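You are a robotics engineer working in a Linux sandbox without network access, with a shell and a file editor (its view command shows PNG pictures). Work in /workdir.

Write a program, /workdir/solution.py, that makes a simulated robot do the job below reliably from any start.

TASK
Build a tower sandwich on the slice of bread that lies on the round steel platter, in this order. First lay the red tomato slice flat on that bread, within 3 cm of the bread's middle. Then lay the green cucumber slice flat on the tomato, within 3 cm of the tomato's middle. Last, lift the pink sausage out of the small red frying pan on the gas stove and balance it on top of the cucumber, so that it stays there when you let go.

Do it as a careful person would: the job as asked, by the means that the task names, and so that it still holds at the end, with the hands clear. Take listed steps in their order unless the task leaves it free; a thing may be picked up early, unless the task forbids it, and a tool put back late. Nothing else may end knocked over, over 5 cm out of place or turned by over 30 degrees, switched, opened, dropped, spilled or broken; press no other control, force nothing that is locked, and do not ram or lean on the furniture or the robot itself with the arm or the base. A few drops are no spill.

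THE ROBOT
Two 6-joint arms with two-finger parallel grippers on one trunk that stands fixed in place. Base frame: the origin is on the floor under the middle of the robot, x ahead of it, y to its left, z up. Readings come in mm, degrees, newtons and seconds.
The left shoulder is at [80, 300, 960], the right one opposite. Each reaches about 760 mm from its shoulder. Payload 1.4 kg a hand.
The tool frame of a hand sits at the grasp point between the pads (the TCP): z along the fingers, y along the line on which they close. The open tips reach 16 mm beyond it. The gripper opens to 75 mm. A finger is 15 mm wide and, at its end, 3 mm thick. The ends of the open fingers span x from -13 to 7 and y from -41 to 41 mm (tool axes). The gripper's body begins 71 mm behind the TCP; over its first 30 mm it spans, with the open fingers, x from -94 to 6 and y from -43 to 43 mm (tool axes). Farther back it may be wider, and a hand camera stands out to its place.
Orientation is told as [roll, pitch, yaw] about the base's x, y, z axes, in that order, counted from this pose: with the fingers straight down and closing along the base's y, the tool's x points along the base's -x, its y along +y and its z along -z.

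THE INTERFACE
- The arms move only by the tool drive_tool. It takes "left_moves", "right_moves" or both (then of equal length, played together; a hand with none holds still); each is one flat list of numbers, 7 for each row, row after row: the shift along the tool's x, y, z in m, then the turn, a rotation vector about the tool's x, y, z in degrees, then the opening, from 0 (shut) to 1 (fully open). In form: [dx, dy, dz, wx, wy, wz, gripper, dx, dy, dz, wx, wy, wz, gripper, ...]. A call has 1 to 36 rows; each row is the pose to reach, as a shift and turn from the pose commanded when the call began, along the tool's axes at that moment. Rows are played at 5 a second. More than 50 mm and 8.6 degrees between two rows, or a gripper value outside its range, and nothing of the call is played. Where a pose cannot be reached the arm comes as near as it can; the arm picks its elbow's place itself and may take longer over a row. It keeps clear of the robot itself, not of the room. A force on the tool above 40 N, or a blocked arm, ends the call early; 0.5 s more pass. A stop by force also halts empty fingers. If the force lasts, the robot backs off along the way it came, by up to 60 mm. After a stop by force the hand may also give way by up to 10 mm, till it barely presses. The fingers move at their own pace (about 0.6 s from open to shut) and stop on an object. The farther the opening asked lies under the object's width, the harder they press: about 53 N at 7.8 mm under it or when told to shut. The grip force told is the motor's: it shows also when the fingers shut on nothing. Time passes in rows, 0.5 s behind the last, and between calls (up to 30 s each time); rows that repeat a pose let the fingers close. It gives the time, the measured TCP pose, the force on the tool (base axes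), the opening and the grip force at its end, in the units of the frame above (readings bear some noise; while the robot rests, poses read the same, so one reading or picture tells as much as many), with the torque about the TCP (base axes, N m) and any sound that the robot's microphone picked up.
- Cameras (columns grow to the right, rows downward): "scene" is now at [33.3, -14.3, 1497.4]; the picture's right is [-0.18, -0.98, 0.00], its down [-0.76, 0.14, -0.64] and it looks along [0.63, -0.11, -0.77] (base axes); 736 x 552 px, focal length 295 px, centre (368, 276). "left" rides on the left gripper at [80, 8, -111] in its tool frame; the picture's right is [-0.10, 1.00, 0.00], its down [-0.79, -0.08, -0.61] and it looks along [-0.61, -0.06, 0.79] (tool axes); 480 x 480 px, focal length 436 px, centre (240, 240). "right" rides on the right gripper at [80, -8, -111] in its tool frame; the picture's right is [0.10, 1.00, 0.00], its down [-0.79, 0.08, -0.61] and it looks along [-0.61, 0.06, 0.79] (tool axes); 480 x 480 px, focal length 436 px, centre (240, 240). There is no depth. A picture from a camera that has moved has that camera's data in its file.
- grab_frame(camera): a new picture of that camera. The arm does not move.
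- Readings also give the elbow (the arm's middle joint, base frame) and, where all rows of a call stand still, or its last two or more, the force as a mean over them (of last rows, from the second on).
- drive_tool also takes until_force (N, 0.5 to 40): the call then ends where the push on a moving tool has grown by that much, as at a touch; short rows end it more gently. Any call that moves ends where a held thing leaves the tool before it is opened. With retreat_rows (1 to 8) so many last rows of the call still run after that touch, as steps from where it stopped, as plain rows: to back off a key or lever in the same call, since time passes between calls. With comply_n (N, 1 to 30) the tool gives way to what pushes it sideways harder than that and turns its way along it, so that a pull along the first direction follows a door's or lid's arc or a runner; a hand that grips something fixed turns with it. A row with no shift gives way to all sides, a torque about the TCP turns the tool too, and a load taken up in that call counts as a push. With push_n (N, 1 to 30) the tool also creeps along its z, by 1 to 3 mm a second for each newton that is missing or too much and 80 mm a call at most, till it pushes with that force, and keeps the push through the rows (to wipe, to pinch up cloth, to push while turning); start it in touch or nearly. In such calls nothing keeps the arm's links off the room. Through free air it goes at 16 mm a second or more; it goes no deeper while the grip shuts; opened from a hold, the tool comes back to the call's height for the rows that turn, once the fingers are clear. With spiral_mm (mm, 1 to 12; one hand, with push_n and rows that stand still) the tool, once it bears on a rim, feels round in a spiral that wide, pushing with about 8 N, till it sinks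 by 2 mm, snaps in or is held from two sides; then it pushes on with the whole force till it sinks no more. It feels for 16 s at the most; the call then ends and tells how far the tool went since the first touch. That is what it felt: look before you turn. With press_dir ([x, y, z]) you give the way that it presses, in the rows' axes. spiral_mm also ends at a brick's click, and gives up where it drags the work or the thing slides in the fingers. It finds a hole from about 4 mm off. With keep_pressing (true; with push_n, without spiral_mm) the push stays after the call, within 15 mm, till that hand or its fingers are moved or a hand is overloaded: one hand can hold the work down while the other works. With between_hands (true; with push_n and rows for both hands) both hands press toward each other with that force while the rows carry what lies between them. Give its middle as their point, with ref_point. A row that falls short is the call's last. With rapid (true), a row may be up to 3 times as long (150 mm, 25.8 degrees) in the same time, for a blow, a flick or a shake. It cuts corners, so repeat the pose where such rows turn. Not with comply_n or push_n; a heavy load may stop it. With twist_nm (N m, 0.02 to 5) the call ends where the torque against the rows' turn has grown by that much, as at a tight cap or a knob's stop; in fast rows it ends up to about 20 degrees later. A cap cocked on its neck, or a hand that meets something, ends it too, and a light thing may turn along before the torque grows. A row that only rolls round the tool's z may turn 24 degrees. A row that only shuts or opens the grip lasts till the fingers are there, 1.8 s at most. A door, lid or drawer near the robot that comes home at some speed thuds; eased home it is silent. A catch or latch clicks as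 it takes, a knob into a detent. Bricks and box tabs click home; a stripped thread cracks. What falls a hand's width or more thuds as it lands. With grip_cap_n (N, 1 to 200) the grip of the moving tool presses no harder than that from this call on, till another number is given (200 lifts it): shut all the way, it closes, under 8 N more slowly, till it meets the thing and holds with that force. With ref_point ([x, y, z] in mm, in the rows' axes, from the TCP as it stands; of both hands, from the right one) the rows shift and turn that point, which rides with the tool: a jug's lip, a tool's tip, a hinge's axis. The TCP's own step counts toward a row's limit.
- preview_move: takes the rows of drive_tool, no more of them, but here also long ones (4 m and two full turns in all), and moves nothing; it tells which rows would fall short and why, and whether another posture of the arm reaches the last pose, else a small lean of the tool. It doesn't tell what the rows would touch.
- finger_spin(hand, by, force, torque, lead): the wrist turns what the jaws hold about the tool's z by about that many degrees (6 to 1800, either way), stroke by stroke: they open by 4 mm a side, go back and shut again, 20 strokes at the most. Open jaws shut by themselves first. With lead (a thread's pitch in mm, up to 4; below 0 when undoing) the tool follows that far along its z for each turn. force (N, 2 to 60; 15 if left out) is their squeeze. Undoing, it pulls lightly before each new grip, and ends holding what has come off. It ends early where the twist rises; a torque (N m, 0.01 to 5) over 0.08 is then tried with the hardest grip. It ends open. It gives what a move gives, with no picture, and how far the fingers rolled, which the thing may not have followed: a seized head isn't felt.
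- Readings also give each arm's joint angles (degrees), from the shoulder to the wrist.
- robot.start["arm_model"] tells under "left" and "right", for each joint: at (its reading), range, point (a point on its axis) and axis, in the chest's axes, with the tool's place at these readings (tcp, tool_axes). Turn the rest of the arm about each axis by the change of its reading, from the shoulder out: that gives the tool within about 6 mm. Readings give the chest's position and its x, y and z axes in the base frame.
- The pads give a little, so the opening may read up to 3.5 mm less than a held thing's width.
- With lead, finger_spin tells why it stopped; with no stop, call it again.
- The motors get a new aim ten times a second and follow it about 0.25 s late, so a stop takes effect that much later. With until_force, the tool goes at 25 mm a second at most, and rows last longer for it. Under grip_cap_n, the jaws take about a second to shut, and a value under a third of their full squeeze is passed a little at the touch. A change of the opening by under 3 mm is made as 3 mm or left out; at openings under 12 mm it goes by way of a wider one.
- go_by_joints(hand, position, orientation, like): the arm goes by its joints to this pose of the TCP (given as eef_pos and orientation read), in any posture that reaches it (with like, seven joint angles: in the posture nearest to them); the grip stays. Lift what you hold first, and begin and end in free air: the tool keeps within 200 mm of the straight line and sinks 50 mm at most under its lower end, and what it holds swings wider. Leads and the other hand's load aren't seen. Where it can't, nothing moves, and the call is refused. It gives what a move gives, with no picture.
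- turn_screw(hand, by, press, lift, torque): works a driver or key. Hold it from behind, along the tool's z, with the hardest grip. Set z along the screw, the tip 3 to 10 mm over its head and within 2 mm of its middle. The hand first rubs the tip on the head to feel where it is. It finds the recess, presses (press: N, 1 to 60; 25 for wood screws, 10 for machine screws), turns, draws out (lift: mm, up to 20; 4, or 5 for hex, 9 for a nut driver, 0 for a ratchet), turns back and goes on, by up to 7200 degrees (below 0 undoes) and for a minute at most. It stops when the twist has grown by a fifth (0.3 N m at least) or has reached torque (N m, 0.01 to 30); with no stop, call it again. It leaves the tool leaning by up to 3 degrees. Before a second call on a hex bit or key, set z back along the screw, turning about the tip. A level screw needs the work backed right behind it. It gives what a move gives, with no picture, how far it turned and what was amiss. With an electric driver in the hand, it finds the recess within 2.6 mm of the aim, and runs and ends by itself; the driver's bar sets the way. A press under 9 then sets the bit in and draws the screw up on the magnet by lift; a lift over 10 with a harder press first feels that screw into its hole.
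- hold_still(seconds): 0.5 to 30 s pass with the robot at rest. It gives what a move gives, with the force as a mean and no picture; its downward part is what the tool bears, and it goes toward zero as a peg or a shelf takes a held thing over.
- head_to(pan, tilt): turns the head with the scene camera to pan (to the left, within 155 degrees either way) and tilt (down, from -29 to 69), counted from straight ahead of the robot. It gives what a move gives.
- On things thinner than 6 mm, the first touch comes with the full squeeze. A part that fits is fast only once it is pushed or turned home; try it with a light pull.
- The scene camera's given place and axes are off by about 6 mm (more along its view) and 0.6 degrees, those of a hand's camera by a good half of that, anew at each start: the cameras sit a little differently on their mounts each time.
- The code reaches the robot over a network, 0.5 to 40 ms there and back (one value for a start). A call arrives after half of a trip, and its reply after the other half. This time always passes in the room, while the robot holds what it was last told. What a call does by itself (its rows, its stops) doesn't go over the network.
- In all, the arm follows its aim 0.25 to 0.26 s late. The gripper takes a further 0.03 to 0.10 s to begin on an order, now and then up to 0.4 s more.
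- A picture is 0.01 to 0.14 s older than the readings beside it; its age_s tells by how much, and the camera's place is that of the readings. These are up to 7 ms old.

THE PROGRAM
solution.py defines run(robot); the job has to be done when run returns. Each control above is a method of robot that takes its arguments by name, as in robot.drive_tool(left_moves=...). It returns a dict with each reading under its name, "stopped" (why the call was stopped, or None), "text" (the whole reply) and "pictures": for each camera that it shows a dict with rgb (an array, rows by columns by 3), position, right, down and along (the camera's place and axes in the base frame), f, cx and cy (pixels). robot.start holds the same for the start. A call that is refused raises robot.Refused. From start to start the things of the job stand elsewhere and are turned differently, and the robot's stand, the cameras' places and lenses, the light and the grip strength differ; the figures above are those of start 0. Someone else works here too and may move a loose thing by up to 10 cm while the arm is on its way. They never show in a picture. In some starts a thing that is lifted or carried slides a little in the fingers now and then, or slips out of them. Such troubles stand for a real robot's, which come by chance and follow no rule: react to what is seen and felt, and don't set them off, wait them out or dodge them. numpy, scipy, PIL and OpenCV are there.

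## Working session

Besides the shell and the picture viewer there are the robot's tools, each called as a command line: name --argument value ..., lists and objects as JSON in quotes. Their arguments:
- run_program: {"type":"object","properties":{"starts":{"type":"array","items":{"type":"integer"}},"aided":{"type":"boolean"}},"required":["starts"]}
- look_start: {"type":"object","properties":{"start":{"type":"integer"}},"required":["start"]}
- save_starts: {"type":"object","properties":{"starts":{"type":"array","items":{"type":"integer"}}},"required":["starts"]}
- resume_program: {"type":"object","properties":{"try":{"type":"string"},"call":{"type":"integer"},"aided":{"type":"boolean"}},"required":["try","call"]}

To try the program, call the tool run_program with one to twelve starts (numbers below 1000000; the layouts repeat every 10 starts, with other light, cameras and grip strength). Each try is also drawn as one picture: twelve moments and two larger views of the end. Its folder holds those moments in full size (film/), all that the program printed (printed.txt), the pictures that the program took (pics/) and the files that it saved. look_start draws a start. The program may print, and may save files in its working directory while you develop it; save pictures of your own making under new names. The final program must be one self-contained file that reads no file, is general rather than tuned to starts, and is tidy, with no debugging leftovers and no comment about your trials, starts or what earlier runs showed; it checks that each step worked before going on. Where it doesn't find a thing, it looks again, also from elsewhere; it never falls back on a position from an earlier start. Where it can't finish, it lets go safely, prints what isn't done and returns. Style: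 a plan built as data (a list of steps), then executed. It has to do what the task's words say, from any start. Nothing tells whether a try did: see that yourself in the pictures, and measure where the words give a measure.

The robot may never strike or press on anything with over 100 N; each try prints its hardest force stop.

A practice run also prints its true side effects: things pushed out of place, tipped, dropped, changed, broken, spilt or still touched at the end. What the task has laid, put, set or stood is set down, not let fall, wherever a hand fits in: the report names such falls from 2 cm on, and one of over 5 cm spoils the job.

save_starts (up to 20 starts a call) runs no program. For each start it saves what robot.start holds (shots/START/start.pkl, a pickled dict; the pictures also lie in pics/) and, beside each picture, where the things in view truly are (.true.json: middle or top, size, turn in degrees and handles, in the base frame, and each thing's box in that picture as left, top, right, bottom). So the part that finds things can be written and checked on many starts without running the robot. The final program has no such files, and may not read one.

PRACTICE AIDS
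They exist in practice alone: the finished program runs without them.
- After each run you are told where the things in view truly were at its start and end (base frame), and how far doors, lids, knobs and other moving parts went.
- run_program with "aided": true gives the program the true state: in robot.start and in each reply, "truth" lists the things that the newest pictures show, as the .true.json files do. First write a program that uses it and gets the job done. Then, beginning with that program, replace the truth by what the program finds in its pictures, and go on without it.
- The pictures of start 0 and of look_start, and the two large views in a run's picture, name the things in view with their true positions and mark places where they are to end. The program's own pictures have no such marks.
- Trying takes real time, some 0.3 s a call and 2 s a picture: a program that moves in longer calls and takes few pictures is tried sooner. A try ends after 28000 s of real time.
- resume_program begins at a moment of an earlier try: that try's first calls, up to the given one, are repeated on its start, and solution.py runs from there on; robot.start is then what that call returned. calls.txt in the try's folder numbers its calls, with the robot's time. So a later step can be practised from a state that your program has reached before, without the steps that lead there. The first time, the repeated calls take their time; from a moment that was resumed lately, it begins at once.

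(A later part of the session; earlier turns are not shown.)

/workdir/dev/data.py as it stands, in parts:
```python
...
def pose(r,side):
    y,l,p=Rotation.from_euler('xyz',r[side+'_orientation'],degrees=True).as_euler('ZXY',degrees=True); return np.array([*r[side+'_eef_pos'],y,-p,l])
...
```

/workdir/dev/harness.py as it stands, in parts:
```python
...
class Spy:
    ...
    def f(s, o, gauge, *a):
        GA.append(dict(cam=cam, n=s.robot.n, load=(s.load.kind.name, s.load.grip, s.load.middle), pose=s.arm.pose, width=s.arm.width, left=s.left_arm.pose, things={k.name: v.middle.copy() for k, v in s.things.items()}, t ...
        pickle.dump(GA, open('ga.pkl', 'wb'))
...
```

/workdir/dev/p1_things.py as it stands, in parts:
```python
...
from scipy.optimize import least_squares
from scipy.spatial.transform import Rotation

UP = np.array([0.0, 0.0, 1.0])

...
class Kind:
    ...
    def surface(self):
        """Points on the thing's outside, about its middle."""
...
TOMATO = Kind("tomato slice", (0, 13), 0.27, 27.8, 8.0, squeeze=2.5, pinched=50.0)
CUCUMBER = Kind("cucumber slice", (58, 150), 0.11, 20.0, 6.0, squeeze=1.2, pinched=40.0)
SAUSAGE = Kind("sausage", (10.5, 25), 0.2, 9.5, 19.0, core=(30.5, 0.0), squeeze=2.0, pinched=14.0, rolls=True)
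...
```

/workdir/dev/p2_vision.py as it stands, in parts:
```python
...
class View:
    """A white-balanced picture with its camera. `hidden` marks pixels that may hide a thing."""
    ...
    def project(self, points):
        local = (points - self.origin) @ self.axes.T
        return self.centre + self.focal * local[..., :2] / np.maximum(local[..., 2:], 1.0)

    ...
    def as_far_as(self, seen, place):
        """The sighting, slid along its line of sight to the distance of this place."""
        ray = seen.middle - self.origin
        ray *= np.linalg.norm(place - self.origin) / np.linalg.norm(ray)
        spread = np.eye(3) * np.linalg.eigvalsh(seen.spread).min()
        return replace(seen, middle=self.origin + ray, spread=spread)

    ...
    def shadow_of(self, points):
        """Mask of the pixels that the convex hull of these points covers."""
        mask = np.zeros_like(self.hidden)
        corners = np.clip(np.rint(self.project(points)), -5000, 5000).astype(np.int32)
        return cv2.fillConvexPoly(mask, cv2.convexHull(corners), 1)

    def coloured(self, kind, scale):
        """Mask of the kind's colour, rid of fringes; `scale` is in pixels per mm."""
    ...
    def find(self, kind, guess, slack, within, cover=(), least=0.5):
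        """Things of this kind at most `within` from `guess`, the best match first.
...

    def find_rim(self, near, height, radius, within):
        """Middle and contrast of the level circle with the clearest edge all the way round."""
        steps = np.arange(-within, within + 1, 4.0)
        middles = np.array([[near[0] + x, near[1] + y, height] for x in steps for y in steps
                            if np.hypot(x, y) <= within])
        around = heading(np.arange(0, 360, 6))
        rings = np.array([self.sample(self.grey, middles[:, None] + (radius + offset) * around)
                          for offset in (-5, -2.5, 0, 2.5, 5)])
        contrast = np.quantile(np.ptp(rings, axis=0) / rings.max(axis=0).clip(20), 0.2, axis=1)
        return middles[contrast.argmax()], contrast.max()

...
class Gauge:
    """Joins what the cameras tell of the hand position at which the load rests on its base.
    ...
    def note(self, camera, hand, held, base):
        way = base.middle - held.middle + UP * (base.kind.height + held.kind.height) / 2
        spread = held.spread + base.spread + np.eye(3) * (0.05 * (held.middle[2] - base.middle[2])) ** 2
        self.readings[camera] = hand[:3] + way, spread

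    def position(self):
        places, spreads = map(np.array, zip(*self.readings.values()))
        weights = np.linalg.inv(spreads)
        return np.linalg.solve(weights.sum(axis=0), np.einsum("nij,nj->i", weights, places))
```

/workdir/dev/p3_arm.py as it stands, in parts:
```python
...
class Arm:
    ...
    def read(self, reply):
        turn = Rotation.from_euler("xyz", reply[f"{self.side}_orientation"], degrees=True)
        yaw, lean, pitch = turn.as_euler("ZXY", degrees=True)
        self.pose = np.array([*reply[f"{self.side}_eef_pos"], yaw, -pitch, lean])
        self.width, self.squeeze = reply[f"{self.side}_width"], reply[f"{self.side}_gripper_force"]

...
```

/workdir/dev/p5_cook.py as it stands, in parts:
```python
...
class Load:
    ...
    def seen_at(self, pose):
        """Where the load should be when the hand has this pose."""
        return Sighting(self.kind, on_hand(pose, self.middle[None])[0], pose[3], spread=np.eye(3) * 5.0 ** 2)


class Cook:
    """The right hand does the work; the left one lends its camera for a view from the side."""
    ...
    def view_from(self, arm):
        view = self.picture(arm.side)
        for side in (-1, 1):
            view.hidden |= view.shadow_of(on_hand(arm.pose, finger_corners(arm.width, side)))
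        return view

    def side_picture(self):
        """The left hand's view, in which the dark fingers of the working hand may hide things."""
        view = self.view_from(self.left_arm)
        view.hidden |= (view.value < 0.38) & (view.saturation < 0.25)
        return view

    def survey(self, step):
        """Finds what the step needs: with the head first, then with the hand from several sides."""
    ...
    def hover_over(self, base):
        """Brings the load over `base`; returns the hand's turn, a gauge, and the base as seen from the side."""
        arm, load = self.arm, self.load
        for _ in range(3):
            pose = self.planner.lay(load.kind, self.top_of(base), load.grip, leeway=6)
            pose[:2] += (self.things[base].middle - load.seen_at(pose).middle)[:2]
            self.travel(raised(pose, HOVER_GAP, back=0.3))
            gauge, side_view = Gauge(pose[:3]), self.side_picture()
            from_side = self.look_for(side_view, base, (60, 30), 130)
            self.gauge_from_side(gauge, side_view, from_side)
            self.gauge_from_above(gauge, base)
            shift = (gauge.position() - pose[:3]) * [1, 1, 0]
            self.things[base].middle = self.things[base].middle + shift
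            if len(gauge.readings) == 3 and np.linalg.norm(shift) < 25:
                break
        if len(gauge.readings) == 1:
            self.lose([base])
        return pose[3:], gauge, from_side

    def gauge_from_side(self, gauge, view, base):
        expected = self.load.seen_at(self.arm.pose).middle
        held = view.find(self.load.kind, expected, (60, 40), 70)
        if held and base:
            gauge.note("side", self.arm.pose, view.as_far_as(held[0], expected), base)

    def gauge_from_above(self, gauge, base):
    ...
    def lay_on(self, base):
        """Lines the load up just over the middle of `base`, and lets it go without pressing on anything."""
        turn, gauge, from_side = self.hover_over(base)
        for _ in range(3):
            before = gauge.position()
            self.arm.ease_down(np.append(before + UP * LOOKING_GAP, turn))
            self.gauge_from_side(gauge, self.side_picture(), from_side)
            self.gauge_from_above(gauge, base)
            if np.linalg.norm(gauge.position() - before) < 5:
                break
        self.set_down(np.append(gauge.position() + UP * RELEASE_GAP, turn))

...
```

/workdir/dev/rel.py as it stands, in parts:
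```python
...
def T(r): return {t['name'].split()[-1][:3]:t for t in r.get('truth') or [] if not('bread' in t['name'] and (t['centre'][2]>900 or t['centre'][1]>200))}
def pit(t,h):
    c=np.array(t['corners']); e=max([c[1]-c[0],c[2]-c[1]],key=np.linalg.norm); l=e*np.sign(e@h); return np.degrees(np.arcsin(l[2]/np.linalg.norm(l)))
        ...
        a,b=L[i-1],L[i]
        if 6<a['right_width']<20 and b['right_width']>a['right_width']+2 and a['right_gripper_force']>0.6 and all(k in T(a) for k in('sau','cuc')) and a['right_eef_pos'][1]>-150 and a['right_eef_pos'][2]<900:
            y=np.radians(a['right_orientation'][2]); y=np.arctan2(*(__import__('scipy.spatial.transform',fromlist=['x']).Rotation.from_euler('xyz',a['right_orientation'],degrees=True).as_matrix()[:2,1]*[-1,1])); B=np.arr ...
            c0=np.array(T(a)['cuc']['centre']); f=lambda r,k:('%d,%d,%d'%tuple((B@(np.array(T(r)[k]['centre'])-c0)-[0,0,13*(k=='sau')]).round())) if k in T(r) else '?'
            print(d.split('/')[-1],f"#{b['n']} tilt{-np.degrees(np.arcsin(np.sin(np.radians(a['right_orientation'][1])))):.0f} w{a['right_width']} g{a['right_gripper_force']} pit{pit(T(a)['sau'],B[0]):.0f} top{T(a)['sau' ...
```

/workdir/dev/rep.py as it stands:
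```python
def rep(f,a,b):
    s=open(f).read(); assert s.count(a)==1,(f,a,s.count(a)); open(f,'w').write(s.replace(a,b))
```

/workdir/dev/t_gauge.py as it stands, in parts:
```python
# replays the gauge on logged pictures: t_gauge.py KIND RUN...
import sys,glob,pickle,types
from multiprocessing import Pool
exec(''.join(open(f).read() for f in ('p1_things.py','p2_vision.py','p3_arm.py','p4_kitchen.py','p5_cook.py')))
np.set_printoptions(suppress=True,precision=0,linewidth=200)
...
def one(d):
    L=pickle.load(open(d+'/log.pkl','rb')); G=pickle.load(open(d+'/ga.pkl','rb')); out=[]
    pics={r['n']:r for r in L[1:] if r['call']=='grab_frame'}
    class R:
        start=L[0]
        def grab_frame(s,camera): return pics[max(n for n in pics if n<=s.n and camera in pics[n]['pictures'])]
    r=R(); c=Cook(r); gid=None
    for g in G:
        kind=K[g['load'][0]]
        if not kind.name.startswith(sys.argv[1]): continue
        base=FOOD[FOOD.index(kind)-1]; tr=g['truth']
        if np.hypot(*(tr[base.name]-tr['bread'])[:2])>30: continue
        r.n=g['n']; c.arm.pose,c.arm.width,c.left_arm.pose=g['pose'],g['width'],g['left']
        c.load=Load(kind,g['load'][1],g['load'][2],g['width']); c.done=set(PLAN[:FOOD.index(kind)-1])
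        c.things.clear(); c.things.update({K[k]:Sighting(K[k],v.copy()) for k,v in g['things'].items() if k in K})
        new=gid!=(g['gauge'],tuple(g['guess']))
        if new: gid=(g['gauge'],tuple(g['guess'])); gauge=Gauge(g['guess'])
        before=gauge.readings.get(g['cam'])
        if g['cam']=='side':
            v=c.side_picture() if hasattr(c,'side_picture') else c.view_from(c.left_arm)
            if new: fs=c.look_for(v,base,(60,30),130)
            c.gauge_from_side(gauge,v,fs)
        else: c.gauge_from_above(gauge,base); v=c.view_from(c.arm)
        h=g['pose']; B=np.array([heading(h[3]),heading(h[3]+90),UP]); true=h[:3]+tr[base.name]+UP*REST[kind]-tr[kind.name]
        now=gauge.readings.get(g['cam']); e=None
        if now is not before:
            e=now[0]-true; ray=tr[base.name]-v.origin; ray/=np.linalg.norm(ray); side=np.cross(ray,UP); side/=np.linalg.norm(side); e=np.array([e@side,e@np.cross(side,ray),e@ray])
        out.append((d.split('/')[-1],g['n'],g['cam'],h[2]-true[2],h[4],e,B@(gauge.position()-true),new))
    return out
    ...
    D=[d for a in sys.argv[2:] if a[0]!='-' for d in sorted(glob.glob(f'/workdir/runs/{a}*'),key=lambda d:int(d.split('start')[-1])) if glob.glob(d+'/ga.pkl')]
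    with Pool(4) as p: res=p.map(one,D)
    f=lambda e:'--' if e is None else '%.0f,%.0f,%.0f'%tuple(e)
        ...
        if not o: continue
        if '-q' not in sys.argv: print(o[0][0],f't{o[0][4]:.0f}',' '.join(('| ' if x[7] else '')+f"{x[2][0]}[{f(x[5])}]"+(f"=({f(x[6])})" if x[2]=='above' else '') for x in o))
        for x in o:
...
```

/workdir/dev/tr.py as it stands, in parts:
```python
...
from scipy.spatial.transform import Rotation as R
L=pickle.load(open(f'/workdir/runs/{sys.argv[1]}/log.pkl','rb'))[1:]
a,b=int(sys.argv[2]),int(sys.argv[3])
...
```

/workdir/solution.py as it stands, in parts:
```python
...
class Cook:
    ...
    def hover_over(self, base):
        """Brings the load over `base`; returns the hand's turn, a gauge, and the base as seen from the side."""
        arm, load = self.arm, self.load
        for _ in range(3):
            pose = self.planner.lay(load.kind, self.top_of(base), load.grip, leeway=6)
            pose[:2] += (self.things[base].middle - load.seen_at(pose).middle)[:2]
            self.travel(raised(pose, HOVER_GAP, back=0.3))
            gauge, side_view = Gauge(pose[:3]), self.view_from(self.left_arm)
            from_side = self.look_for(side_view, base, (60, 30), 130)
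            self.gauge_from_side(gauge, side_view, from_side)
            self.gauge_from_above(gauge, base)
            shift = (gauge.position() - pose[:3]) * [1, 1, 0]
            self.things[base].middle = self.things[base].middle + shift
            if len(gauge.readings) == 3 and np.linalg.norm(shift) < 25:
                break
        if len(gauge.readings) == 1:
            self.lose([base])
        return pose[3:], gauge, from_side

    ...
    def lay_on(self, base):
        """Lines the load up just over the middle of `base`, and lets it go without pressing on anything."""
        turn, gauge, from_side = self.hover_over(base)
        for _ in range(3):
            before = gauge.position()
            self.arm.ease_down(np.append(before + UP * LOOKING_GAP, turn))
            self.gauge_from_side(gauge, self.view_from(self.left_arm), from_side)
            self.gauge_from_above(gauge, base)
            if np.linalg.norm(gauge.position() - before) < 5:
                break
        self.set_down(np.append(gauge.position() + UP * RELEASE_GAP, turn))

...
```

```bash
cd /workdir/dev; cp p2_bak.txt p2_vision.py; python3 - <<'E'
from rep import rep
rep('p2_vision.py','''    def find_rim(self''','''    def find_held(self, expected, within):
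        """Finds a thing in the hand, whose distance and yaw are known; dark fingers may hide parts of it.

        Its shape, dipped by several angles, is slid across the picture by up to `within`.
        """
        kind, distance = expected.kind, np.linalg.norm(expected.middle - self.origin)
        scale = self.focal / distance
        evidence = np.where(self.coloured(kind, scale), 1.0, -1.0 * (self.value > 0.36) * ~self.washed_out)
        centre, reach = self.project(expected.middle), int(within * scale)
        best = (0.0, None, 0)
        for dip in range(-8, 17, 4):
            turn = Rotation.from_euler("yz", [dip, expected.yaw], degrees=True)
            shape = self.shadow_of(expected.middle + turn.apply(kind.surface()))
            if not shape.any():
                continue
            zone = cv2.dilate(shape, np.ones((2 * int(3 * scale) + 1,) * 2, np.uint8))
            left, top, width, height = cv2.boundingRect(zone)
            pattern = (1.5 * shape - 0.5 * zone)[top:top + height, left:left + width]
            window = np.pad(evidence, reach)[top:top + height + 2 * reach, left:left + width + 2 * reach]
            scores = cv2.matchTemplate(np.float32(window), np.float32(pattern), cv2.TM_CCORR) / np.abs(pattern).sum()
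            _, score, _, corner = cv2.minMaxLoc(cv2.GaussianBlur(scores, (0, 0), scale))
            if score > best[0]:
                best = score, np.array(corner) - reach, dip
        score, shift, dip = best
        if score < 0.2:
            return None
        ray = self.ray(centre + shift)
        seen = replace(expected, middle=self.origin + ray * distance / np.linalg.norm(ray), match=score, spread=np.eye(3) * 1.5 ** 2)
        seen.dip = dip
        return seen

    def find_rim(self''')
rep('p5_cook.py','''    def side_picture(self):
        """The left hand's view, in which the dark fingers of the working hand may hide things."""
        view = self.view_from(self.left_arm)
        view.hidden |= (view.value < 0.38) & (view.saturation < 0.25)
        return view

''','')
rep('p5_cook.py','gauge, side_view = Gauge(pose[:3]), self.side_picture()','gauge, side_view = Gauge(pose[:3]), self.view_from(self.left_arm)')
rep('p5_cook.py','self.gauge_from_side(gauge, self.side_picture(), from_side)','self.gauge_from_side(gauge, self.view_from(self.left_arm), from_side)')
rep('p5_cook.py','''        expected = self.load.seen_at(self.arm.pose).middle
        held = view.find(self.load.kind, expected, (60, 40), 70)
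        if held and base:
            gauge.note("side", self.arm.pose, view.as_far_as(held[0], expected), base)
''','''        held = view.find_held(self.load.seen_at(self.arm.pose), 60)
        if held and base:
            gauge.note("side", self.arm.pose, held, base)
''')
rep('t_gauge.py','''    r=R(); c=Cook(r); gid=None
''','''    r=R(); c=Cook(r); gid=None; last=[None]; on=Gauge.note
    def nt(s,cam,hand,held,base): last[0]=held; on(s,cam,hand,held,base)
    Gauge.note=nt
''')
rep('t_gauge.py',"B@(gauge.position()-true),new))","B@(gauge.position()-true),new,'' if e is None else f'{last[0].match:.1f}'[1:]+f'/{getattr(last[0],\"dip\",\"\")}'))")
rep('t_gauge.py','''[{f(x[5])}]"''','''[{f(x[5])}]{x[8]}"''')
rep('t_gauge.py','Pool(4)','Pool(2,maxtasksperchild=1)')
rep('t_gauge.py','p.map(one,D)','p.map(one,D,1)')
E
python3 t_gauge.py sau 020 021;  python3 t_gauge.py tom 020 021 -q;  python3 t_gauge.py cuc 020 021 -q
```

```text
020_start0 t55 | s[3,2,-8].8/12 a[--]=(-9,-0,-4) | s[3,-1,-7].7/16 a[-5,-9,44].6/=(-2,2,-4) s[4,-1,-4].7/12 a[--]=(-3,2,-4)
020_start1 t55 | s[-3,2,7].6/0 a[-0,-2,8].8/=(2,-0,-0) s[-2,1,5].5/0 a[-1,-4,4].8/=(1,-0,-1)
020_start3 t30 | s[-1,1,19].5/4 a[2,8,8].5/=(3,0,2) s[-1,1,18].5/4 a[2,5,10].9/=(3,-2,1)
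020_start6 t49 | s[1,2,17].6/4 a[-2,4,12].0/=(1,1,1) s[-1,2,18].6/4 a[-2,-0,12].6/=(1,-0,0)
020_start8 t22 | s[4,3,29].6/0 a[2,10,4].8/=(4,1,5) s[1,3,30].6/4 a[3,9,8].8/=(3,-1,4)
020_start9 t31 | s[0,2,11].6/4 a[5,2,12].7/=(-0,-4,0) s[-1,1,9].6/4 a[4,4,14].9/=(2,-3,1)
021_start0 t57 | s[-2,-1,-1].5/0 a[-2,-2,14].7/=(3,1,-1) s[-2,-0,0].5/0 a[-0,-3,16].7/=(2,-0,-1)
021_start3 t31 | s[-1,1,20].6/0 a[0,7,8].0/=(4,1,3) s[-1,2,20].6/0 a[1,6,7].0/=(4,-0,3)
021_start4 t61 | s[1,0,21].4/16 a[-2,1,6].9/=(-0,1,0) | s[2,-2,20].5/16 a[-2,1,8].0/=(-2,0,-2) s[2,-1,20].5/12 a[-4,1,9].7/=(-0,3,-0)
021_start5 t61 | s[-6,-0,46].4/0 a[-3,3,21].8/=(7,0,-1) s[-6,1,45].4/0 a[-2,4,23].8/=(7,-1,-1) s[-0,-1,44].4/-4 a[1,3,19].0/=(2,-4,-2) s[1,1,44].4/-4 a[-2,2,24].7/=(0,-2,-1) | s[-12,1,32].3/-8 a[-0,-5,4].0/=(4,-2,-5) s[--] a[2,-5,1].0/=(5,-4,-7)
021_start8 t23 | s[5,3,26].6/4 a[-1,9,10].9/=(2,2,5) s[2,3,27].5/4 a[2,9,3].9/=(4,-0,5)
021_start9 t31 | s[0,1,5].6/4 a[-1,5,9].0/=(2,2,2) s[0,0,5].6/4 a[-1,3,11].9/=(1,1,1)
021_start102 t33 | s[1,1,9].6/-4 a[-1,7,6].6/=(2,3,3) s[-0,1,8].6/-4 a[1,3,5].0/=(1,-1,2)
021_start107 t45 | s[1,2,23].5/16 a[2,2,12].0/=(0,-2,0) s[1,1,24].5/16 a[2,0,14].0/=(0,-3,-1)
side 33 mean [-0.2  1.  17.5] sd [ 3.1  1.2 14.5] max [11.8  3.5 46. ]
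above 32 mean [-0.   2.3 11.4] sd [2.2 4.6 8.1] max [ 4.8 10.4 44.1]
all 24 mean [ 1.9 -0.6 -0.3] sd [2.5 1.7 2.9] max [7.3 3.7 6.8]
side 38 mean [-0.2 -1.9  0.3] sd [ 3.8  3.9 27.2] max [13.5 13.  98.2]
above 38 mean [-0.6  2.1  5.1] sd [1.8 1.6 3.3] max [ 4.5  5.5 14.2]
all 15 mean [ 2.   1.  -1.5] sd [2.5 1.9 3.2] max [7.3 5.  6.5]
side 39 mean [0.9 0.2 3. ] sd [ 1.7  1.2 10.3] max [ 3.9  3.4 20.6]
above 43 mean [-0.8  0.1 -0.1] sd [1.1 1.6 3.6] max [3.4 3.2 7. ]
all 15 mean [-0.5  0.3 -0.9] sd [1.3 0.8 0.7] max [2.3 1.9 2.4]
```

```bash
cd /workdir/dev; cat > above.py <<'E'
# above.py KIND RUN_startN ... : hand pictures while gauging
import sys,pickle
from PIL import Image,ImageDraw
exec(''.join(open(f).read() for f in ('p1_things.py','p2_vision.py','p3_arm.py')))
tiles=[]
for run in sys.argv[2:]:
    run,_,sel=run.partition(':')
    L={r['n']:r for r in pickle.load(open(f'/workdir/runs/{run}/log.pkl','rb'))[1:]}; G=[g for g in pickle.load(open(f'/workdir/runs/{run}/ga.pkl','rb')) if g['cam']=='above' and g['load'][0].startswith(sys.argv[1])]
    for g in ([G[int(i)] for i in sel.split(',')] if sel else G):
        p=L[g['n']]['pictures']['right']; v=View(p); a=p['rgb'].copy(); b=a.copy()
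        for k,c in((TOMATO,(255,0,255)),(CUCUMBER,(0,255,0)),(SAUSAGE,(0,0,255))): b[v.coloured(k,3)>0]=c
        crop=lambda x:np.array(Image.fromarray(x).crop((100,130,400,370)))
        t=Image.fromarray(np.vstack([crop(a),crop(b)])); ImageDraw.Draw(t).text((2,2),f"{run} #{g['n']}",fill=(255,255,0)); tiles.append(np.array(t))
while len(tiles)%5: tiles.append(tiles[0]*0)
Image.fromarray(np.vstack([np.hstack(tiles[i:i+5]) for i in range(0,len(tiles),5)])).save('/workdir/view/a.png')
E
python3 above.py sau 020_start0 021_start4:0,1 021_start5:0,1 021_start3:1 021_start8:1 021_start107:1
```

```text
(no output)
```

View /workdir/view/a.png

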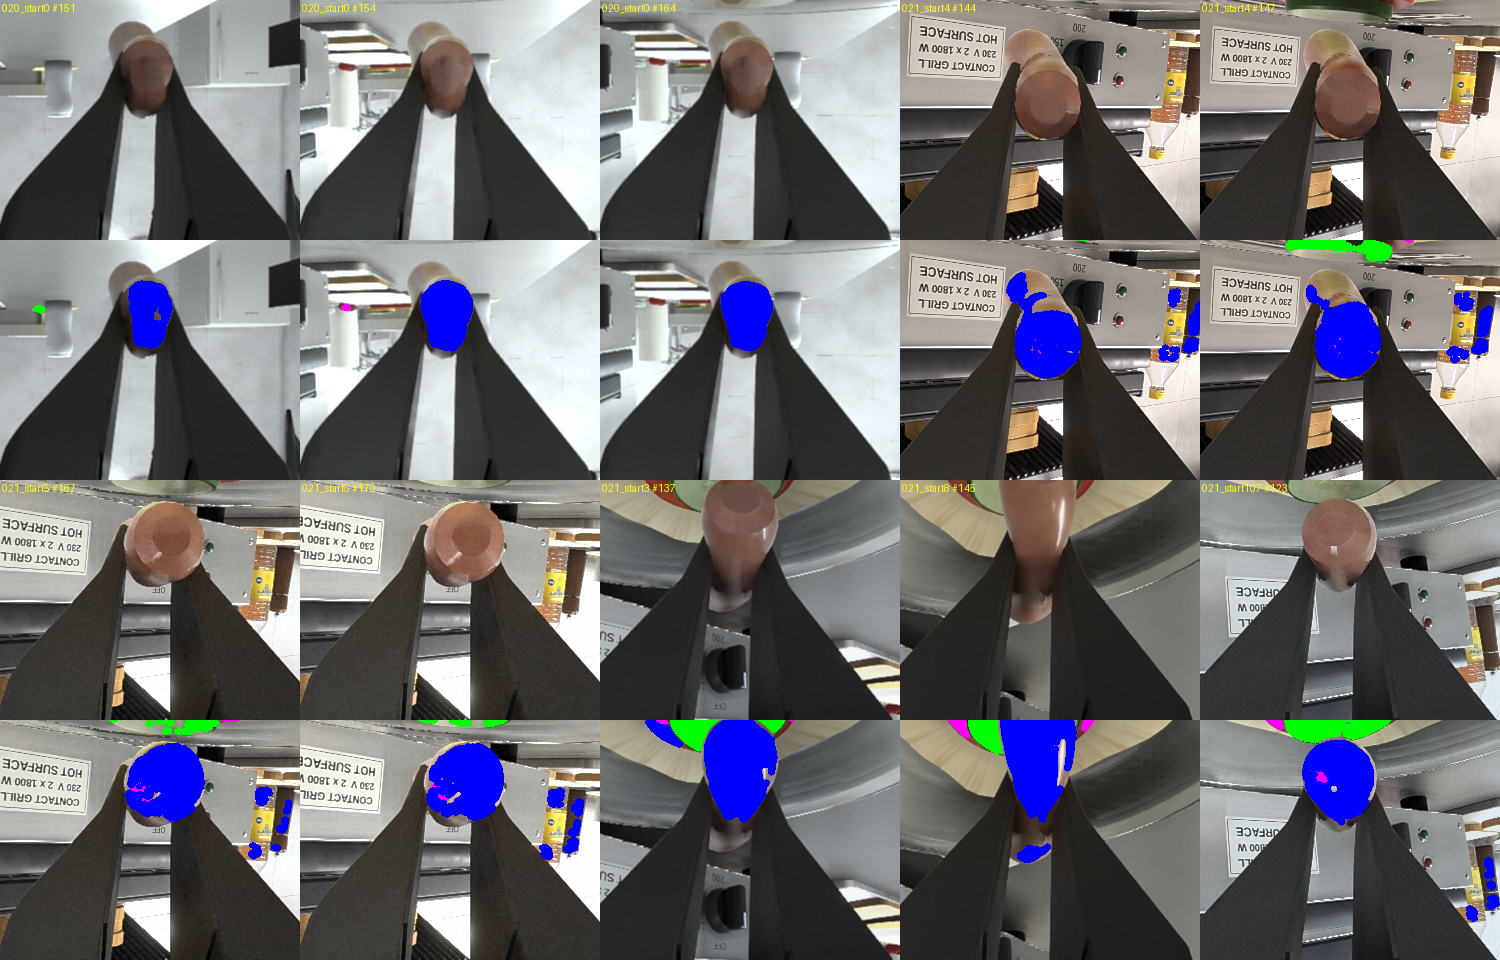

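```bash
cd /workdir/dev; sed -i 's/crop((100,130,400,370))/crop((100,0,400,240))/' above.py; python3 above.py sau 020_start0 021_start4:0,1 021_start5:0,1 021_start3:1 021_start8:1 021_start107:1
```

```text
(no output)
```

View /workdir/view/a.png

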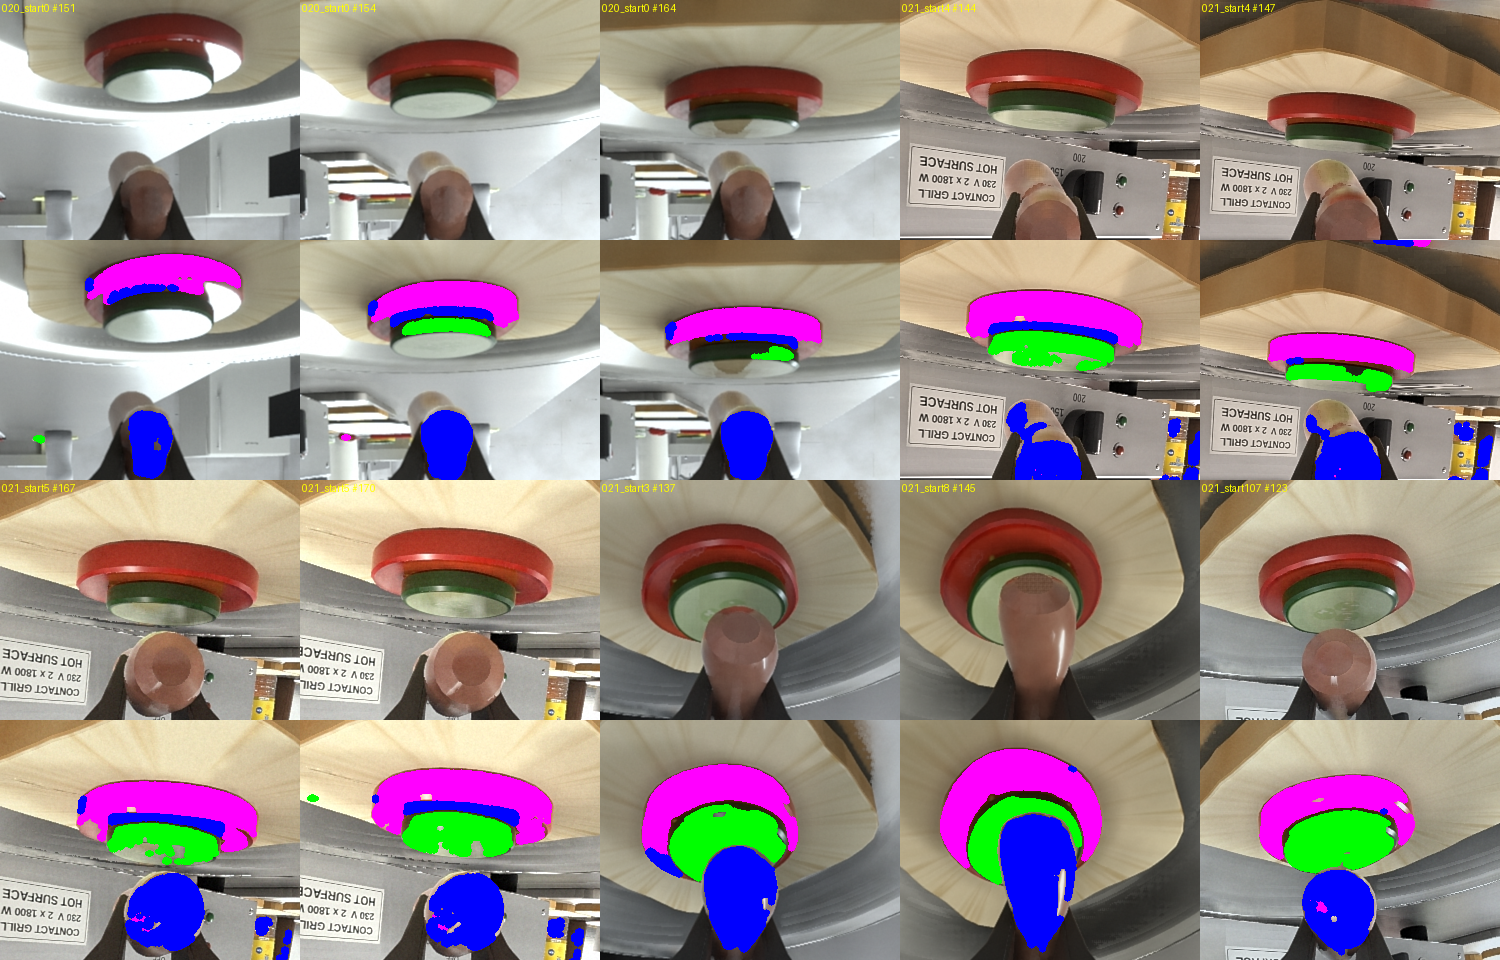

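```bash
cd /workdir/dev; python3 - <<'E'
from rep import rep
rep('rel.py','''tilt{-np.degrees(np.arcsin(np.sin(np.radians(a['right_orientation'][1])))):.0f}''','''ylt{eul(a)}''')
rep('rel.py','''def pit(t,h):''','''from scipy.spatial.transform import Rotation
def eul(a): return '%d,%d,%d'%tuple((Rotation.from_euler('xyz',a['right_orientation'],degrees=True).as_euler('ZXY',degrees=True)*[1,1,-1]).round())
def pit(t,h):''')
E
python3 rel.py 020 | cut -c1-150; python3 rel.py 021 | cut -c1-150;  python3 rel.py 014 | cut -c1-150; python3 rel.py 013 | cut -c1-150
```

```text
020_start0 #172 ylt81,9,56 w11.3 g3.6 pit-4 top17 fwd28 tom(-2,1,-7) sau 3,1,2 > 0,-2,1 > 0,-3,0 > 1,-4,0 > 0,-5,0 | cuc -2,1,0 -2,1,0
020_start1 #140 ylt34,9,55 w11.5 g3.4 pit1 top16 fwd9 tom(0,0,-7) sau 2,1,4 > 1,1,0 > 1,1,0 > 1,1,0 > 1,1,0 | cuc 0,0,-1 0,0,-1
020_start3 #142 ylt42,8,30 w11.3 g3.2 pit-6 top17 fwd19 tom(3,-1,-7) sau 4,-2,7 > 2,-3,0 > 2,-6,-1 > 2,-8,-1 > 2,-8,-1 | cuc -5,-1,-1 -5,-1,-1
020_start6 #177 ylt43,9,50 w11.5 g3.7 pit0 top16 fwd13 tom(0,-3,-7) sau 1,1,5 > 0,0,0 > 0,0,0 > 0,0,0 > 0,0,0 | cuc -1,0,-1 -1,0,-1
020_start8 #153 ylt54,9,22 w9.2 g4.2 pit1 top17 fwd-4 tom(-2,0,-7) sau 3,1,10 > 5,-1,0 > 5,-2,-1 > 5,-5,-1 > 6,-6,-1 | cuc 4,0,-1 4,0,-1
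020_start9 #146 ylt44,7,31 w9.0 g5.5 pit-5 top19 fwd18 tom(3,-1,-7) sau 2,-4,5 > -1,-6,-1 > -1,-10,-1 > -3,-28,-8 > -15,-74,-23 | cuc -9,1,-1 -9,1,0
021_start0 #165 ylt34,8,58 w13.6 g2.6 pit-2 top15 fwd14 tom(-1,-2,-7) sau 3,1,3 > 2,1,0 > 2,1,0 > 2,1,0 > 2,1,0 | cuc -4,0,-1 -4,0,-1
021_start3 #143 ylt43,8,31 w13.9 g2.1 pit-4 top14 fwd14 tom(1,-1,-7) sau 4,1,9 > 4,-2,0 > 4,-3,0 > 4,-5,-1 > 3,-6,-1 | cuc 0,0,-1 0,0,-1
021_start4 #160 ylt40,1,61 w16.3 g1.4 pit-4 top14 fwd20 tom(1,1,-7) sau -14,0,6 > -21,-1,-2 > -23,-2,-2 > -22,-5,-2 > -22,-5,-2 | cuc 0,0,0 0,0,0
021_start4 #211 ylt105,0,29 w17.4 g1.3 pit2 top14 fwd16 tom(-49,-1,5) sau 9,5,15 > 7,4,2 > 7,4,2 > 7,4,2 > 7,4,2 | cuc 1,0,1 1,0,1
021_start5 #189 ylt38,1,62 w16.2 g1.0 pit0 top13 fwd5 tom(1,1,-7) sau 21,-4,4 > 26,-6,-4 > 26,-7,-5 > 26,-9,-5 > 26,-9,-5 | cuc -2,0,-1 -2,0,-1
021_start5 #239 ylt37,0,23 w14.8 g1.3 pit6 top16 fwd-29 tom(14,-5,-6) sau 0,-3,4 > 5,0,0 > 5,0,0 > 5,0,0 > 5,0,0 | cuc 3,1,0 3,1,0
021_start5 #332 ylt4,1,17 w8.8 g18.9 pit-4 top16 fwd11 tom(61,12,2) sau -11,13,-6 > -11,17,-6 > -12,17,-6 > -12,16,-6 > -12,16,-6 | cuc 0,-3,-1 0,-5,-
021_start8 #150 ylt53,9,22 w13.3 g2.3 pit-1 top14 fwd-3 tom(-2,0,-7) sau 4,2,11 > 4,0,0 > 4,-2,0 > 4,-6,-1 > 4,-6,-1 | cuc 0,0,-1 0,0,-1
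021_start9 #148 ylt44,8,30 w14.0 g1.7 pit-7 top15 fwd14 tom(4,-3,-7) sau 2,1,6 > 0,-1,-1 > 1,-2,-1 > 1,-4,-1 > 0,-6,-1 | cuc -9,1,-1 -9,1,-1
021_start102 #137 ylt42,8,34 w15.5 g1.4 pit2 top13 fwd1 tom(6,1,-7) sau 1,1,7 > 2,1,0 > 1,0,0 > 1,0,0 > 1,0,0 | cuc 0,0,-1 0,0,-1
021_start107 #131 ylt42,8,46 w13.6 g1.2 pit-10 top16 fwd14 tom(2,1,-7) sau 0,-3,5 > -4,-4,0 > -4,-6,-1 > -4,-9,-1 > -4,-10,-1 | cuc -6,0,-1 -6,0,-1
014_start2 #255 ylt42,9,33 w13.3 g2.9 pit2 top14 fwd2 tom(0,0,-7) sau 3,0,9 > 7,-1,-2 > 7,-1,-2 > 7,-3,-2 > 7,-4,-2 | cuc 1,-1,-1 1,-1,-1
014_start7 #209 ylt43,0,49 w12.3 g2.4 pit-8 top17 fwd23 tom(2,2,-7) sau -3,-4,4 > -8,-5,1 > -8,-5,0 > -8,-6,0 > -8,-6,0 | cuc -4,0,0 -4,0,0
014_start8 #205 ylt41,0,30 w12.6 g1.7 pit-3 top15 fwd5 tom(1,-1,-7) sau 8,1,8 > 8,3,0 > 8,3,0 > 8,3,0 > 8,3,0 | cuc 3,0,-1 3,0,-1Traceback (most recent call last):
  File "/workdir/dev/rel.py", line 9, in <module>
    L=[r for r in pickle.load(open(d+'/log.pkl','rb'))[1:] if r['call']=='drive_tool']
                              ~~~~^^^^^^^^^^^^^^^^^^^
FileNotFoundError: [Errno 2] No such file or directory: '/workdir/runs/013_start4/log.pkl'
```

```bash
cd /workdir/dev; cat > ev.py <<'E'
# timeline of true moves: ev.py RUN_startN [a b]
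import sys,pickle,numpy as np
L=pickle.load(open(f'/workdir/runs/{sys.argv[1]}/log.pkl','rb')); a,b=(map(int,sys.argv[2:4]) if len(sys.argv)>2 else (0,9999)); P={}
for r in L:
    ch=[]
    for t in r.get('truth') or []:
        k=t['name'].split()[-1][:3]
        if k not in('tom','cuc','sau','bre','pla','pan','boa') or (k=='bre' and (t['centre'][2]>900 or t['centre'][1]>200)): continue
        c=np.array(t['centre'])
        if k in P and np.linalg.norm(c-P[k])>3.5 and not (r.get('right_gripper_force',0)>0.7 and np.linalg.norm(c-r['right_eef_pos'])<35): ch.append(f'{k}{P[k].astype(int).tolist()}>{c.astype(int).tolist()}'.replace(' ',''))
        if 'right_eef_pos' in r or k not in P: P[k]=c
    if ch and 'right_eef_pos' in r and a<=r.get('n',0)<=b: print(r.get('n'),f"t{r['t']:.0f}",[round(x) for x in r['right_eef_pos']],'w',r['right_width'],*ch,(r.get('stopped') or '')[-30:])
E
python3 ev.py 021_start5; python3 ev.py 021_start4;  python3 ev.py 021_start102; python3 ev.py 021_start107
```

```text
49 t64 [467, -16, 853] w 61.7 bre[465,-21,824]>[462,-17,824] 
50 t66 [468, -16, 853] w 73.8 bre[462,-17,824]>[459,-14,824] 
74 t106 [476, -3, 850] w 60.3 tom[473,-27,835]>[473,-21,835] 
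130 t172 [456, -4, 893] w 51.8 cuc[458,-19,872]>[458,-19,842] 
189 t258 [464, 0, 885] w 25.3 sau[477,-9,859]>[482,-8,851] 
220 t307 [494, 21, 848] w 25.1 cuc[456,-20,841]>[445,-22,842] 
223 t312 [482, 13, 888] w 14.8 cuc[444,-22,842]>[439,-22,842] sau[484,-14,846]>[471,-21,876] 
224 t313 [461, 4, 888] w 14.8 sau[471,-21,876]>[450,-30,875] 
227 t314 [453, 10, 888] w 14.8 sau[450,-30,875]>[442,-23,875] 
230 t316 [452, 11, 879] w 14.8 sau[443,-22,871]>[442,-23,866] 
239 t323 [452, 10, 868] w 24.8 cuc[439,-22,841]>[441,-19,841] sau[441,-24,858]>[443,-19,854] 
258 t359 [438, 20, 840] w 67.8 tom[453,-18,834]>[453,2,834] bre[457,-16,824]>[460,1,825] cuc[441,-19,841]>[441,-3,841] sau[443,-19,854]>[447,-3,854] 
260 t365 [452, 30, 865] w 67.9 tom[453,2,834]>[360,-45,835] bre[460,1,825]>[369,-44,826] cuc[441,-3,841]>[350,-55,842] sau[447,-3,854]>[365,-53,853] pla[468,-23,825]>[405,-37,825] 
285 t412 [326, -28, 867] w 67.8 cuc[351,-56,842]>[321,-78,840] sau[366,-54,853]>[354,-37,849] 
292 t417 [336, -23, 845] w 67.6 sau[361,-36,854]>[361,-38,857] 
293 t417 [336, -22, 844] w 67.6 sau[361,-38,857]>[359,-38,860] 
294 t418 [336, -23, 844] w 67.6 sau[359,-38,860]>[356,-37,862] 
295 t419 [336, -22, 843] w 67.6 sau[356,-37,862]>[353,-39,866] 
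296 t420 [334, -23, 844] w 67.8 sau[353,-39,866]>[349,-40,864] 
298 t423 [329, -25, 845] w 46.2 tom[365,-49,842]>[360,-43,845] bre[377,-44,824]>[373,-42,825] cuc[327,-76,838]>[315,-68,838] d pose is now the measured one
300 t425 [330, -24, 846] w 64.1 tom[360,-43,845]>[365,-40,835] cuc[315,-67,838]>[317,-73,837] sau[328,-43,860]>[333,-42,853] 
301 t426 [323, -30, 866] w 64.3 sau[333,-42,853]>[329,-46,856] 
302 t430 [264, -182, 1016] w 64.3 sau[329,-46,856]>[312,-48,846] 
309 t447 [311, -44, 870] w 68.2 sau[312,-48,846]>[316,-34,844] 
311 t448 [305, -54, 879] w 68.2 sau[316,-34,844]>[314,-38,846] 
323 t457 [308, -57, 856] w 68.2 tom[372,-44,835]>[366,-52,834] bre[377,-47,825]>[371,-54,824] cuc[327,-79,836]>[322,-85,836] sau[320,-38,841]>[314,-45,841] pla[400,-34,826]>[393,-39,825] 
325 t460 [308, -59, 857] w 45.4 tom[366,-52,834]>[370,-52,834] 
331 t472 [305, -64, 857] w 8.8 tom[373,-53,834]>[387,-51,835] bre[375,-55,824]>[389,-53,824] 
332 t473 [303, -66, 855] w 26.5 sau[315,-56,840]>[315,-52,840] 
107 t130 [464, 28, 860] w 45.5 cuc[467,23,845]>[467,23,841] 
145 t190 [430, 6, 886] w 16.3 sau[471,27,873]>[449,13,868] 
160 t200 [434, 9, 876] w 25.2 sau[455,15,860]>[450,10,852] 
192 t250 [436, 4, 848] w 24.4 cuc[466,24,841]>[453,70,835] sau[452,6,851]>[455,11,847] 
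193 t252 [437, 5, 848] w 17.4 tom[469,25,834]>[468,31,834] 
194 t253 [437, 5, 848] w 17.4 cuc[453,73,834]>[452,79,831] 
211 t268 [451, 73, 863] w 25.2 sau[445,87,858]>[446,86,845] 
31 t53 [368, -26, 883] w 22.0 tom[358,-491,833]>[371,-25,835] d pose is now the measured one
87 t130 [369, -26, 863] w 46.2 cuc[367,-30,848]>[367,-30,842] 
137 t196 [367, -30, 874] w 24.6 sau[367,-29,862]>[368,-28,855] 
31 t55 [423, 23, 883] w 22.3 tom[462,-440,830]>[427,16,835] d pose is now the measured one
84 t129 [422, 19, 865] w 45.9 cuc[426,14,847]>[426,14,842] 
95 t152 [362, -493, 999] w 48.0 pan[601,-270,920]>[535,-710,1077] 
96 t156 [626, -295, 990] w 48.0 pan[535,-710,1077]>[601,-270,920] 
131 t194 [414, 6, 879] w 25.4 cuc[426,14,842]>[422,10,841] sau[428,12,860]>[426,8,855] 
```

```bash
cd /workdir/dev; cat > slip.py <<'E'
import sys,glob,pickle,numpy as np
for d in sorted(x for a in sys.argv[1:] for x in glob.glob(f'/workdir/runs/{a}*')):
    try: L=[r for r in pickle.load(open(d+'/log.pkl','rb'))[1:] if r['call']=='drive_tool']
    except Exception: continue
    for i,r in enumerate(L):
        if r['stopped'] and 'left the tool' in r['stopped']:
            print(d.split('/')[-1],r['n'],r['stopped'][:18])
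            for q in L[i-3:i+1]:
                t=min((t for t in q['truth'] if t['name'] in('slice of tomato','slice of cucumber','sausage')),key=lambda t:np.linalg.norm(np.array(t['centre'])-L[i-1]['right_eef_pos']) if q is not r else np.linalg.norm(np.array(t['centre'])-r['right_eef_pos']))
                print('    ',f"t{q['t']:.1f}",[round(x) for x in q['right_eef_pos']],'w',q['right_width'],'g',q['right_gripper_force'],t['name'][-8:],(np.array(t['centre'])-q['right_eef_pos']).round(),'top',t['top_z']-t['centre'][2])
E
python3 slip.py 020 021_start1; python3 - <<'E'
import pickle
L=pickle.load(open('/workdir/runs/021_start102/log.pkl','rb'))
print(L[31]['text'][:900])
E
python3 tr.py 021_start5 118 131 | sed 's/bre.*cuc/cuc/; s/sau.*//'
```

```text
020_start4 32 stopped in row 7 (
t: 52.6
left_eef_pos: [303.3, 112.0, 947.4]
left_orientation: [-0.4, -40.5, -64.2]
left_ft_force: [0.0, -0.6, -0.8]
left_torque: [-0.01, -0.01, 0.01]
left_width: 75.0
left_gripper_force: 0.0
left_joint angles: [29.6, -14.3, 0.0, 130.1, 29.3, 68.0, -27.8]
left_elbow: [21.1, 322.0, 1216.0]
right_eef_pos: [367.6, -25.6, 882.6]
right_orientation: [-0.5, -0.6, 41.6]
right_ft_force: [2.3, 2.7, 0.8]
right_torque: [-0.05, 0.04, 0.01]
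right_width: 22.0
right_gripper_force: 0.1
right_joint angles: [41.9, 43.8, 0.0, 66.0, 69.5, 90.5, 0.3]
right_elbow: [211.0, -164.0, 1149.9]
right joints allow a turn about the tool's z of: [120.0, -120.0]
chest position: [0.0, -0.0, 959.8]
chest axes: [[1.0, 0.0, 0.0], [0.0, 1.0, 0.0], [0.0, 0.0, 1.0]]
head pan, tilt: [-18.1, 51.9]
stopped in row 27 (right hand): the held thing left the tool; the commanded pose is now the measured one
118 t156.2 [420, -210, 835] w 66.6 g 0.0 cuc[420,-220,817] 
119 t156.9 [421, -210, 835] w 66.5 g 0.0 cuc[420,-220,817] 
120 t157.7 [420, -210, 834] w 66.5 g 0.0 cuc[420,-220,817] 
121 t158.4 [421, -210, 834] w 66.4 g 0.1 cuc[420,-220,817] 
122 t159.1 [421, -210, 835] w 66.5 g 0.0 cuc[420,-220,817] 
123 t159.8 [421, -210, 835] w 66.5 g 0.0 cuc[420,-220,817] 
124 t161.9 [421, -212, 835] w 45.6 g 0.1 cuc[420,-220,817] 
125 t163.3 [421, -212, 835] w 41.9 g 1.7 cuc[419,-218,817] 
126 t164.4 [421, -212, 835] w 41.9 g 1.5 cuc[419,-218,817] 
127 t166.6 [412, -213, 865] w 35.6 g 1.1 cuc[409,-219,846] 
128 t170.0 [455, -3, 893] w 33.7 g 5.4 cuc[458,-19,872] 
129 t171.1 [456, -2, 893] w 33.7 g 5.8 cuc[458,-19,872] 
130 t172.4 [456, -4, 893] w 51.8 g 0.0 cuc[458,-19,842] 
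131 t176.6 [266, -180, 1019] w 51.8 g 0.1 cuc[458,-19,842] Traceback (most recent call last):
  File "/workdir/dev/slip.py", line 10, in <module>
    print('    ',f"t{q['t']:.1f}",[round(x) for x in q['right_eef_pos']],'w',q['right_width'],'g',q['right_gripper_force'],t['name'][-8:],(np.array(t['centre'])-q['right_eef_pos']).round(),'top',t['top_z']-t['centre'][2])
                                                                                                                                                                                                   ~^^^^^^^^^
KeyError: 'top_z'
```

```bash
cd /workdir/dev; sed -i "s/,'top',t\['top_z'\]-t\['centre'\]\[2\])/,'top',t.get('top_z',0)-t['centre'][2], 'tilt',[round(c[2]) for c in t.get('corners',[])])/" slip.py; python3 slip.py 020 021_start1; cat > grips.py <<'E'
import sys,glob,pickle,numpy as np
for name in ('slice of tomato','slice of cucumber','sausage'):
  print(name)
  for d in sorted((x for a in sys.argv[1:] for x in glob.glob(f'/workdir/runs/{a}*')),key=lambda d:int(d.split('start')[-1])):
    L=[r for r in pickle.load(open(d+'/log.pkl','rb'))[1:] if r['call']=='drive_tool']; seq=[]
    for r in L:
        t=[t for t in r['truth'] if t['name']==name and np.linalg.norm(np.array(t['centre'])-r['right_eef_pos'])<32]
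        W={'slice of tomato':58,'slice of cucumber':43,'sausage':21}[name]
        if t and W-16<r['right_width']<W: seq.append((r['right_width'],r['right_gripper_force']))
        elif seq and len(seq)>5: break
    seq=[s for i,s in enumerate(seq) if i<2 or abs(s[0]-seq[i-1][0])>0.5]
    print('  ',d.split('/')[-1],' '.join(f'{w}/{g}' for w,g in seq))
E
python3 grips.py 020 021
```

```text
020_start4 32 stopped in row 7 (
     t44.1 [490, -458, 821] w 63.3 g 0.2 f tomato [  2.   2. -17.] top -804.0 tilt []
     t46.1 [490, -457, 821] w 52.5 g 2.0 f tomato [  3.   4. -17.] top -804.0 tilt []
     t47.3 [490, -457, 821] w 52.2 g 1.5 f tomato [  3.   4. -17.] top -804.0 tilt []
     t49.2 [478, -452, 849] w 41.1 g 0.1 f tomato [  4.   2. -45.] top -804.0 tilt []
020_start4 66 stopped in row 6 (
     t88.3 [481, -451, 821] w 52.5 g 1.7 f tomato [  3.   4. -17.] top -804.0 tilt []
     t89.5 [481, -451, 821] w 52.5 g 1.9 f tomato [  3.   4. -17.] top -804.0 tilt []
     t91.4 [469, -447, 850] w 52.5 g 1.3 f tomato [  2.   4. -18.] top -832.0 tilt []
     t95.0 [510, -352, 949] w 20.7 g 0.1 f tomato [ -12.  -29. -145.] top -804.0 tilt []
020_start6 28 stopped in row 7 (
     t38.0 [381, -439, 818] w 62.8 g 0.0 f tomato [ -0.  -2. -14.] top -804.0 tilt []
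     t39.9 [381, -439, 818] w 52.4 g 1.7 f tomato [  2.  -0. -14.] top -804.0 tilt []
     t41.0 [381, -439, 818] w 52.2 g 1.3 f tomato [  2.  -0. -14.] top -804.0 tilt []
     t44.0 [373, -435, 849] w 34.0 g 0.0 f tomato [  1.   1. -45.] top -804.0 tilt []
021_start102 31 stopped in row 27 
     t41.5 [358, -494, 817] w 49.6 g 3.2 f tomato [  4.   1. -13.] top -804.0 tilt []
     t42.7 [358, -494, 817] w 49.6 g 3.3 f tomato [  4.   1. -13.] top -804.0 tilt []
     t44.6 [355, -490, 849] w 49.6 g 3.3 f tomato [  3.  -1. -16.] top -833.0 tilt []
     t52.6 [368, -26, 883] w 22.0 g 0.1 f tomato [  3.   1. -48.] top -835.0 tilt []
021_start107 31 stopped in row 27 
     t43.9 [466, -446, 818] w 49.6 g 3.5 f tomato [  5.   3. -14.] top -804.0 tilt []
     t45.1 [466, -446, 818] w 49.6 g 2.8 f tomato [  5.   3. -14.] top -804.0 tilt []
     t47.0 [457, -443, 845] w 49.6 g 2.7 f tomato [  5.   3. -15.] top -830.0 tilt []
     t55.0 [423, 23, 883] w 22.3 g 0.0 f tomato [  4.  -7. -48.] top -835.0 tilt []
slice of tomato
   020_start0 52.6/13.2 49.7/3.5
   021_start0 51.7/9.7 49.7/3.6
   020_start1 51.1/2.3 51.1/2.4
   020_start3 51.6/1.5 47.3/5.2
   021_start3 50.2/4.1 49.9/3.0
   020_start4 52.5/2.0 52.2/1.5 50.7/2.0
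   021_start4 52.5/2.2 52.5/1.8 49.2/3.6
   020_start5 52.4/1.6 52.4/1.8 51.0/1.8
   021_start5 50.7/2.0 50.8/2.9
   020_start6 52.4/1.7 52.2/1.3 50.6/1.5
   020_start8 51.1/3.0 51.1/2.2
   021_start8 51.4/4.9 51.1/2.3
   020_start9 51.5/5.2 51.0/2.1
   021_start9 52.2/1.3 47.8/5.0
   021_start102 53.1/1.3 49.6/3.2 46.2/0.1
   021_start107 50.8/8.6 49.6/3.5 45.9/0.1 57.7/0.0
slice of cucumber
   020_start0 40.3/2.6 40.3/2.8
   021_start0 40.3/2.4 40.3/2.4
   020_start1 40.5/1.6 40.5/2.0
   020_start3 39.7/4.1 39.7/3.4
   021_start3 41.2/1.0 41.2/2.0
   020_start4 40.3/3.3 40.3/3.5
   021_start4 40.7/2.1 40.7/2.0
   020_start5 40.0/3.2 40.0/2.9
   021_start5 41.9/1.7 41.9/1.5 35.6/1.1 33.7/5.4 30.7/1.8
   020_start6 38.4/18.5 38.6/4.5
   020_start8 40.3/2.6 40.3/3.0
   021_start8 39.6/3.8 39.6/4.4
   020_start9 39.8/4.0 39.8/3.5
   021_start9 40.5/2.4 40.5/2.4
   021_start102 41.3/1.5 41.3/1.6
   021_start107 40.9/1.8 40.9/2.5
sausage
   020_start0 11.6/4.3 11.5/4.5
   021_start0 17.2/1.2 17.2/1.8 13.7/2.9
   020_start1 11.9/4.9 11.7/4.4
   020_start3 11.3/4.6 11.3/3.9
   021_start3 17.4/0.7 13.9/3.0
   020_start4 18.1/0.2 18.1/0.3
   021_start4 16.3/1.7 16.3/1.7
   020_start5 
   021_start5 16.2/1.3 16.2/1.6
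   020_start6 14.7/2.9 11.7/4.8
   020_start8 12.2/3.4 9.6/6.0
   021_start8 17.0/1.8 17.0/1.8 13.7/2.1
   020_start9 13.2/3.1 13.0/3.0 9.2/6.0
   021_start9 14.0/2.9 14.0/2.2
   021_start102 15.7/2.2 15.7/1.8
   021_start107 13.6/3.0 13.6/2.8
```

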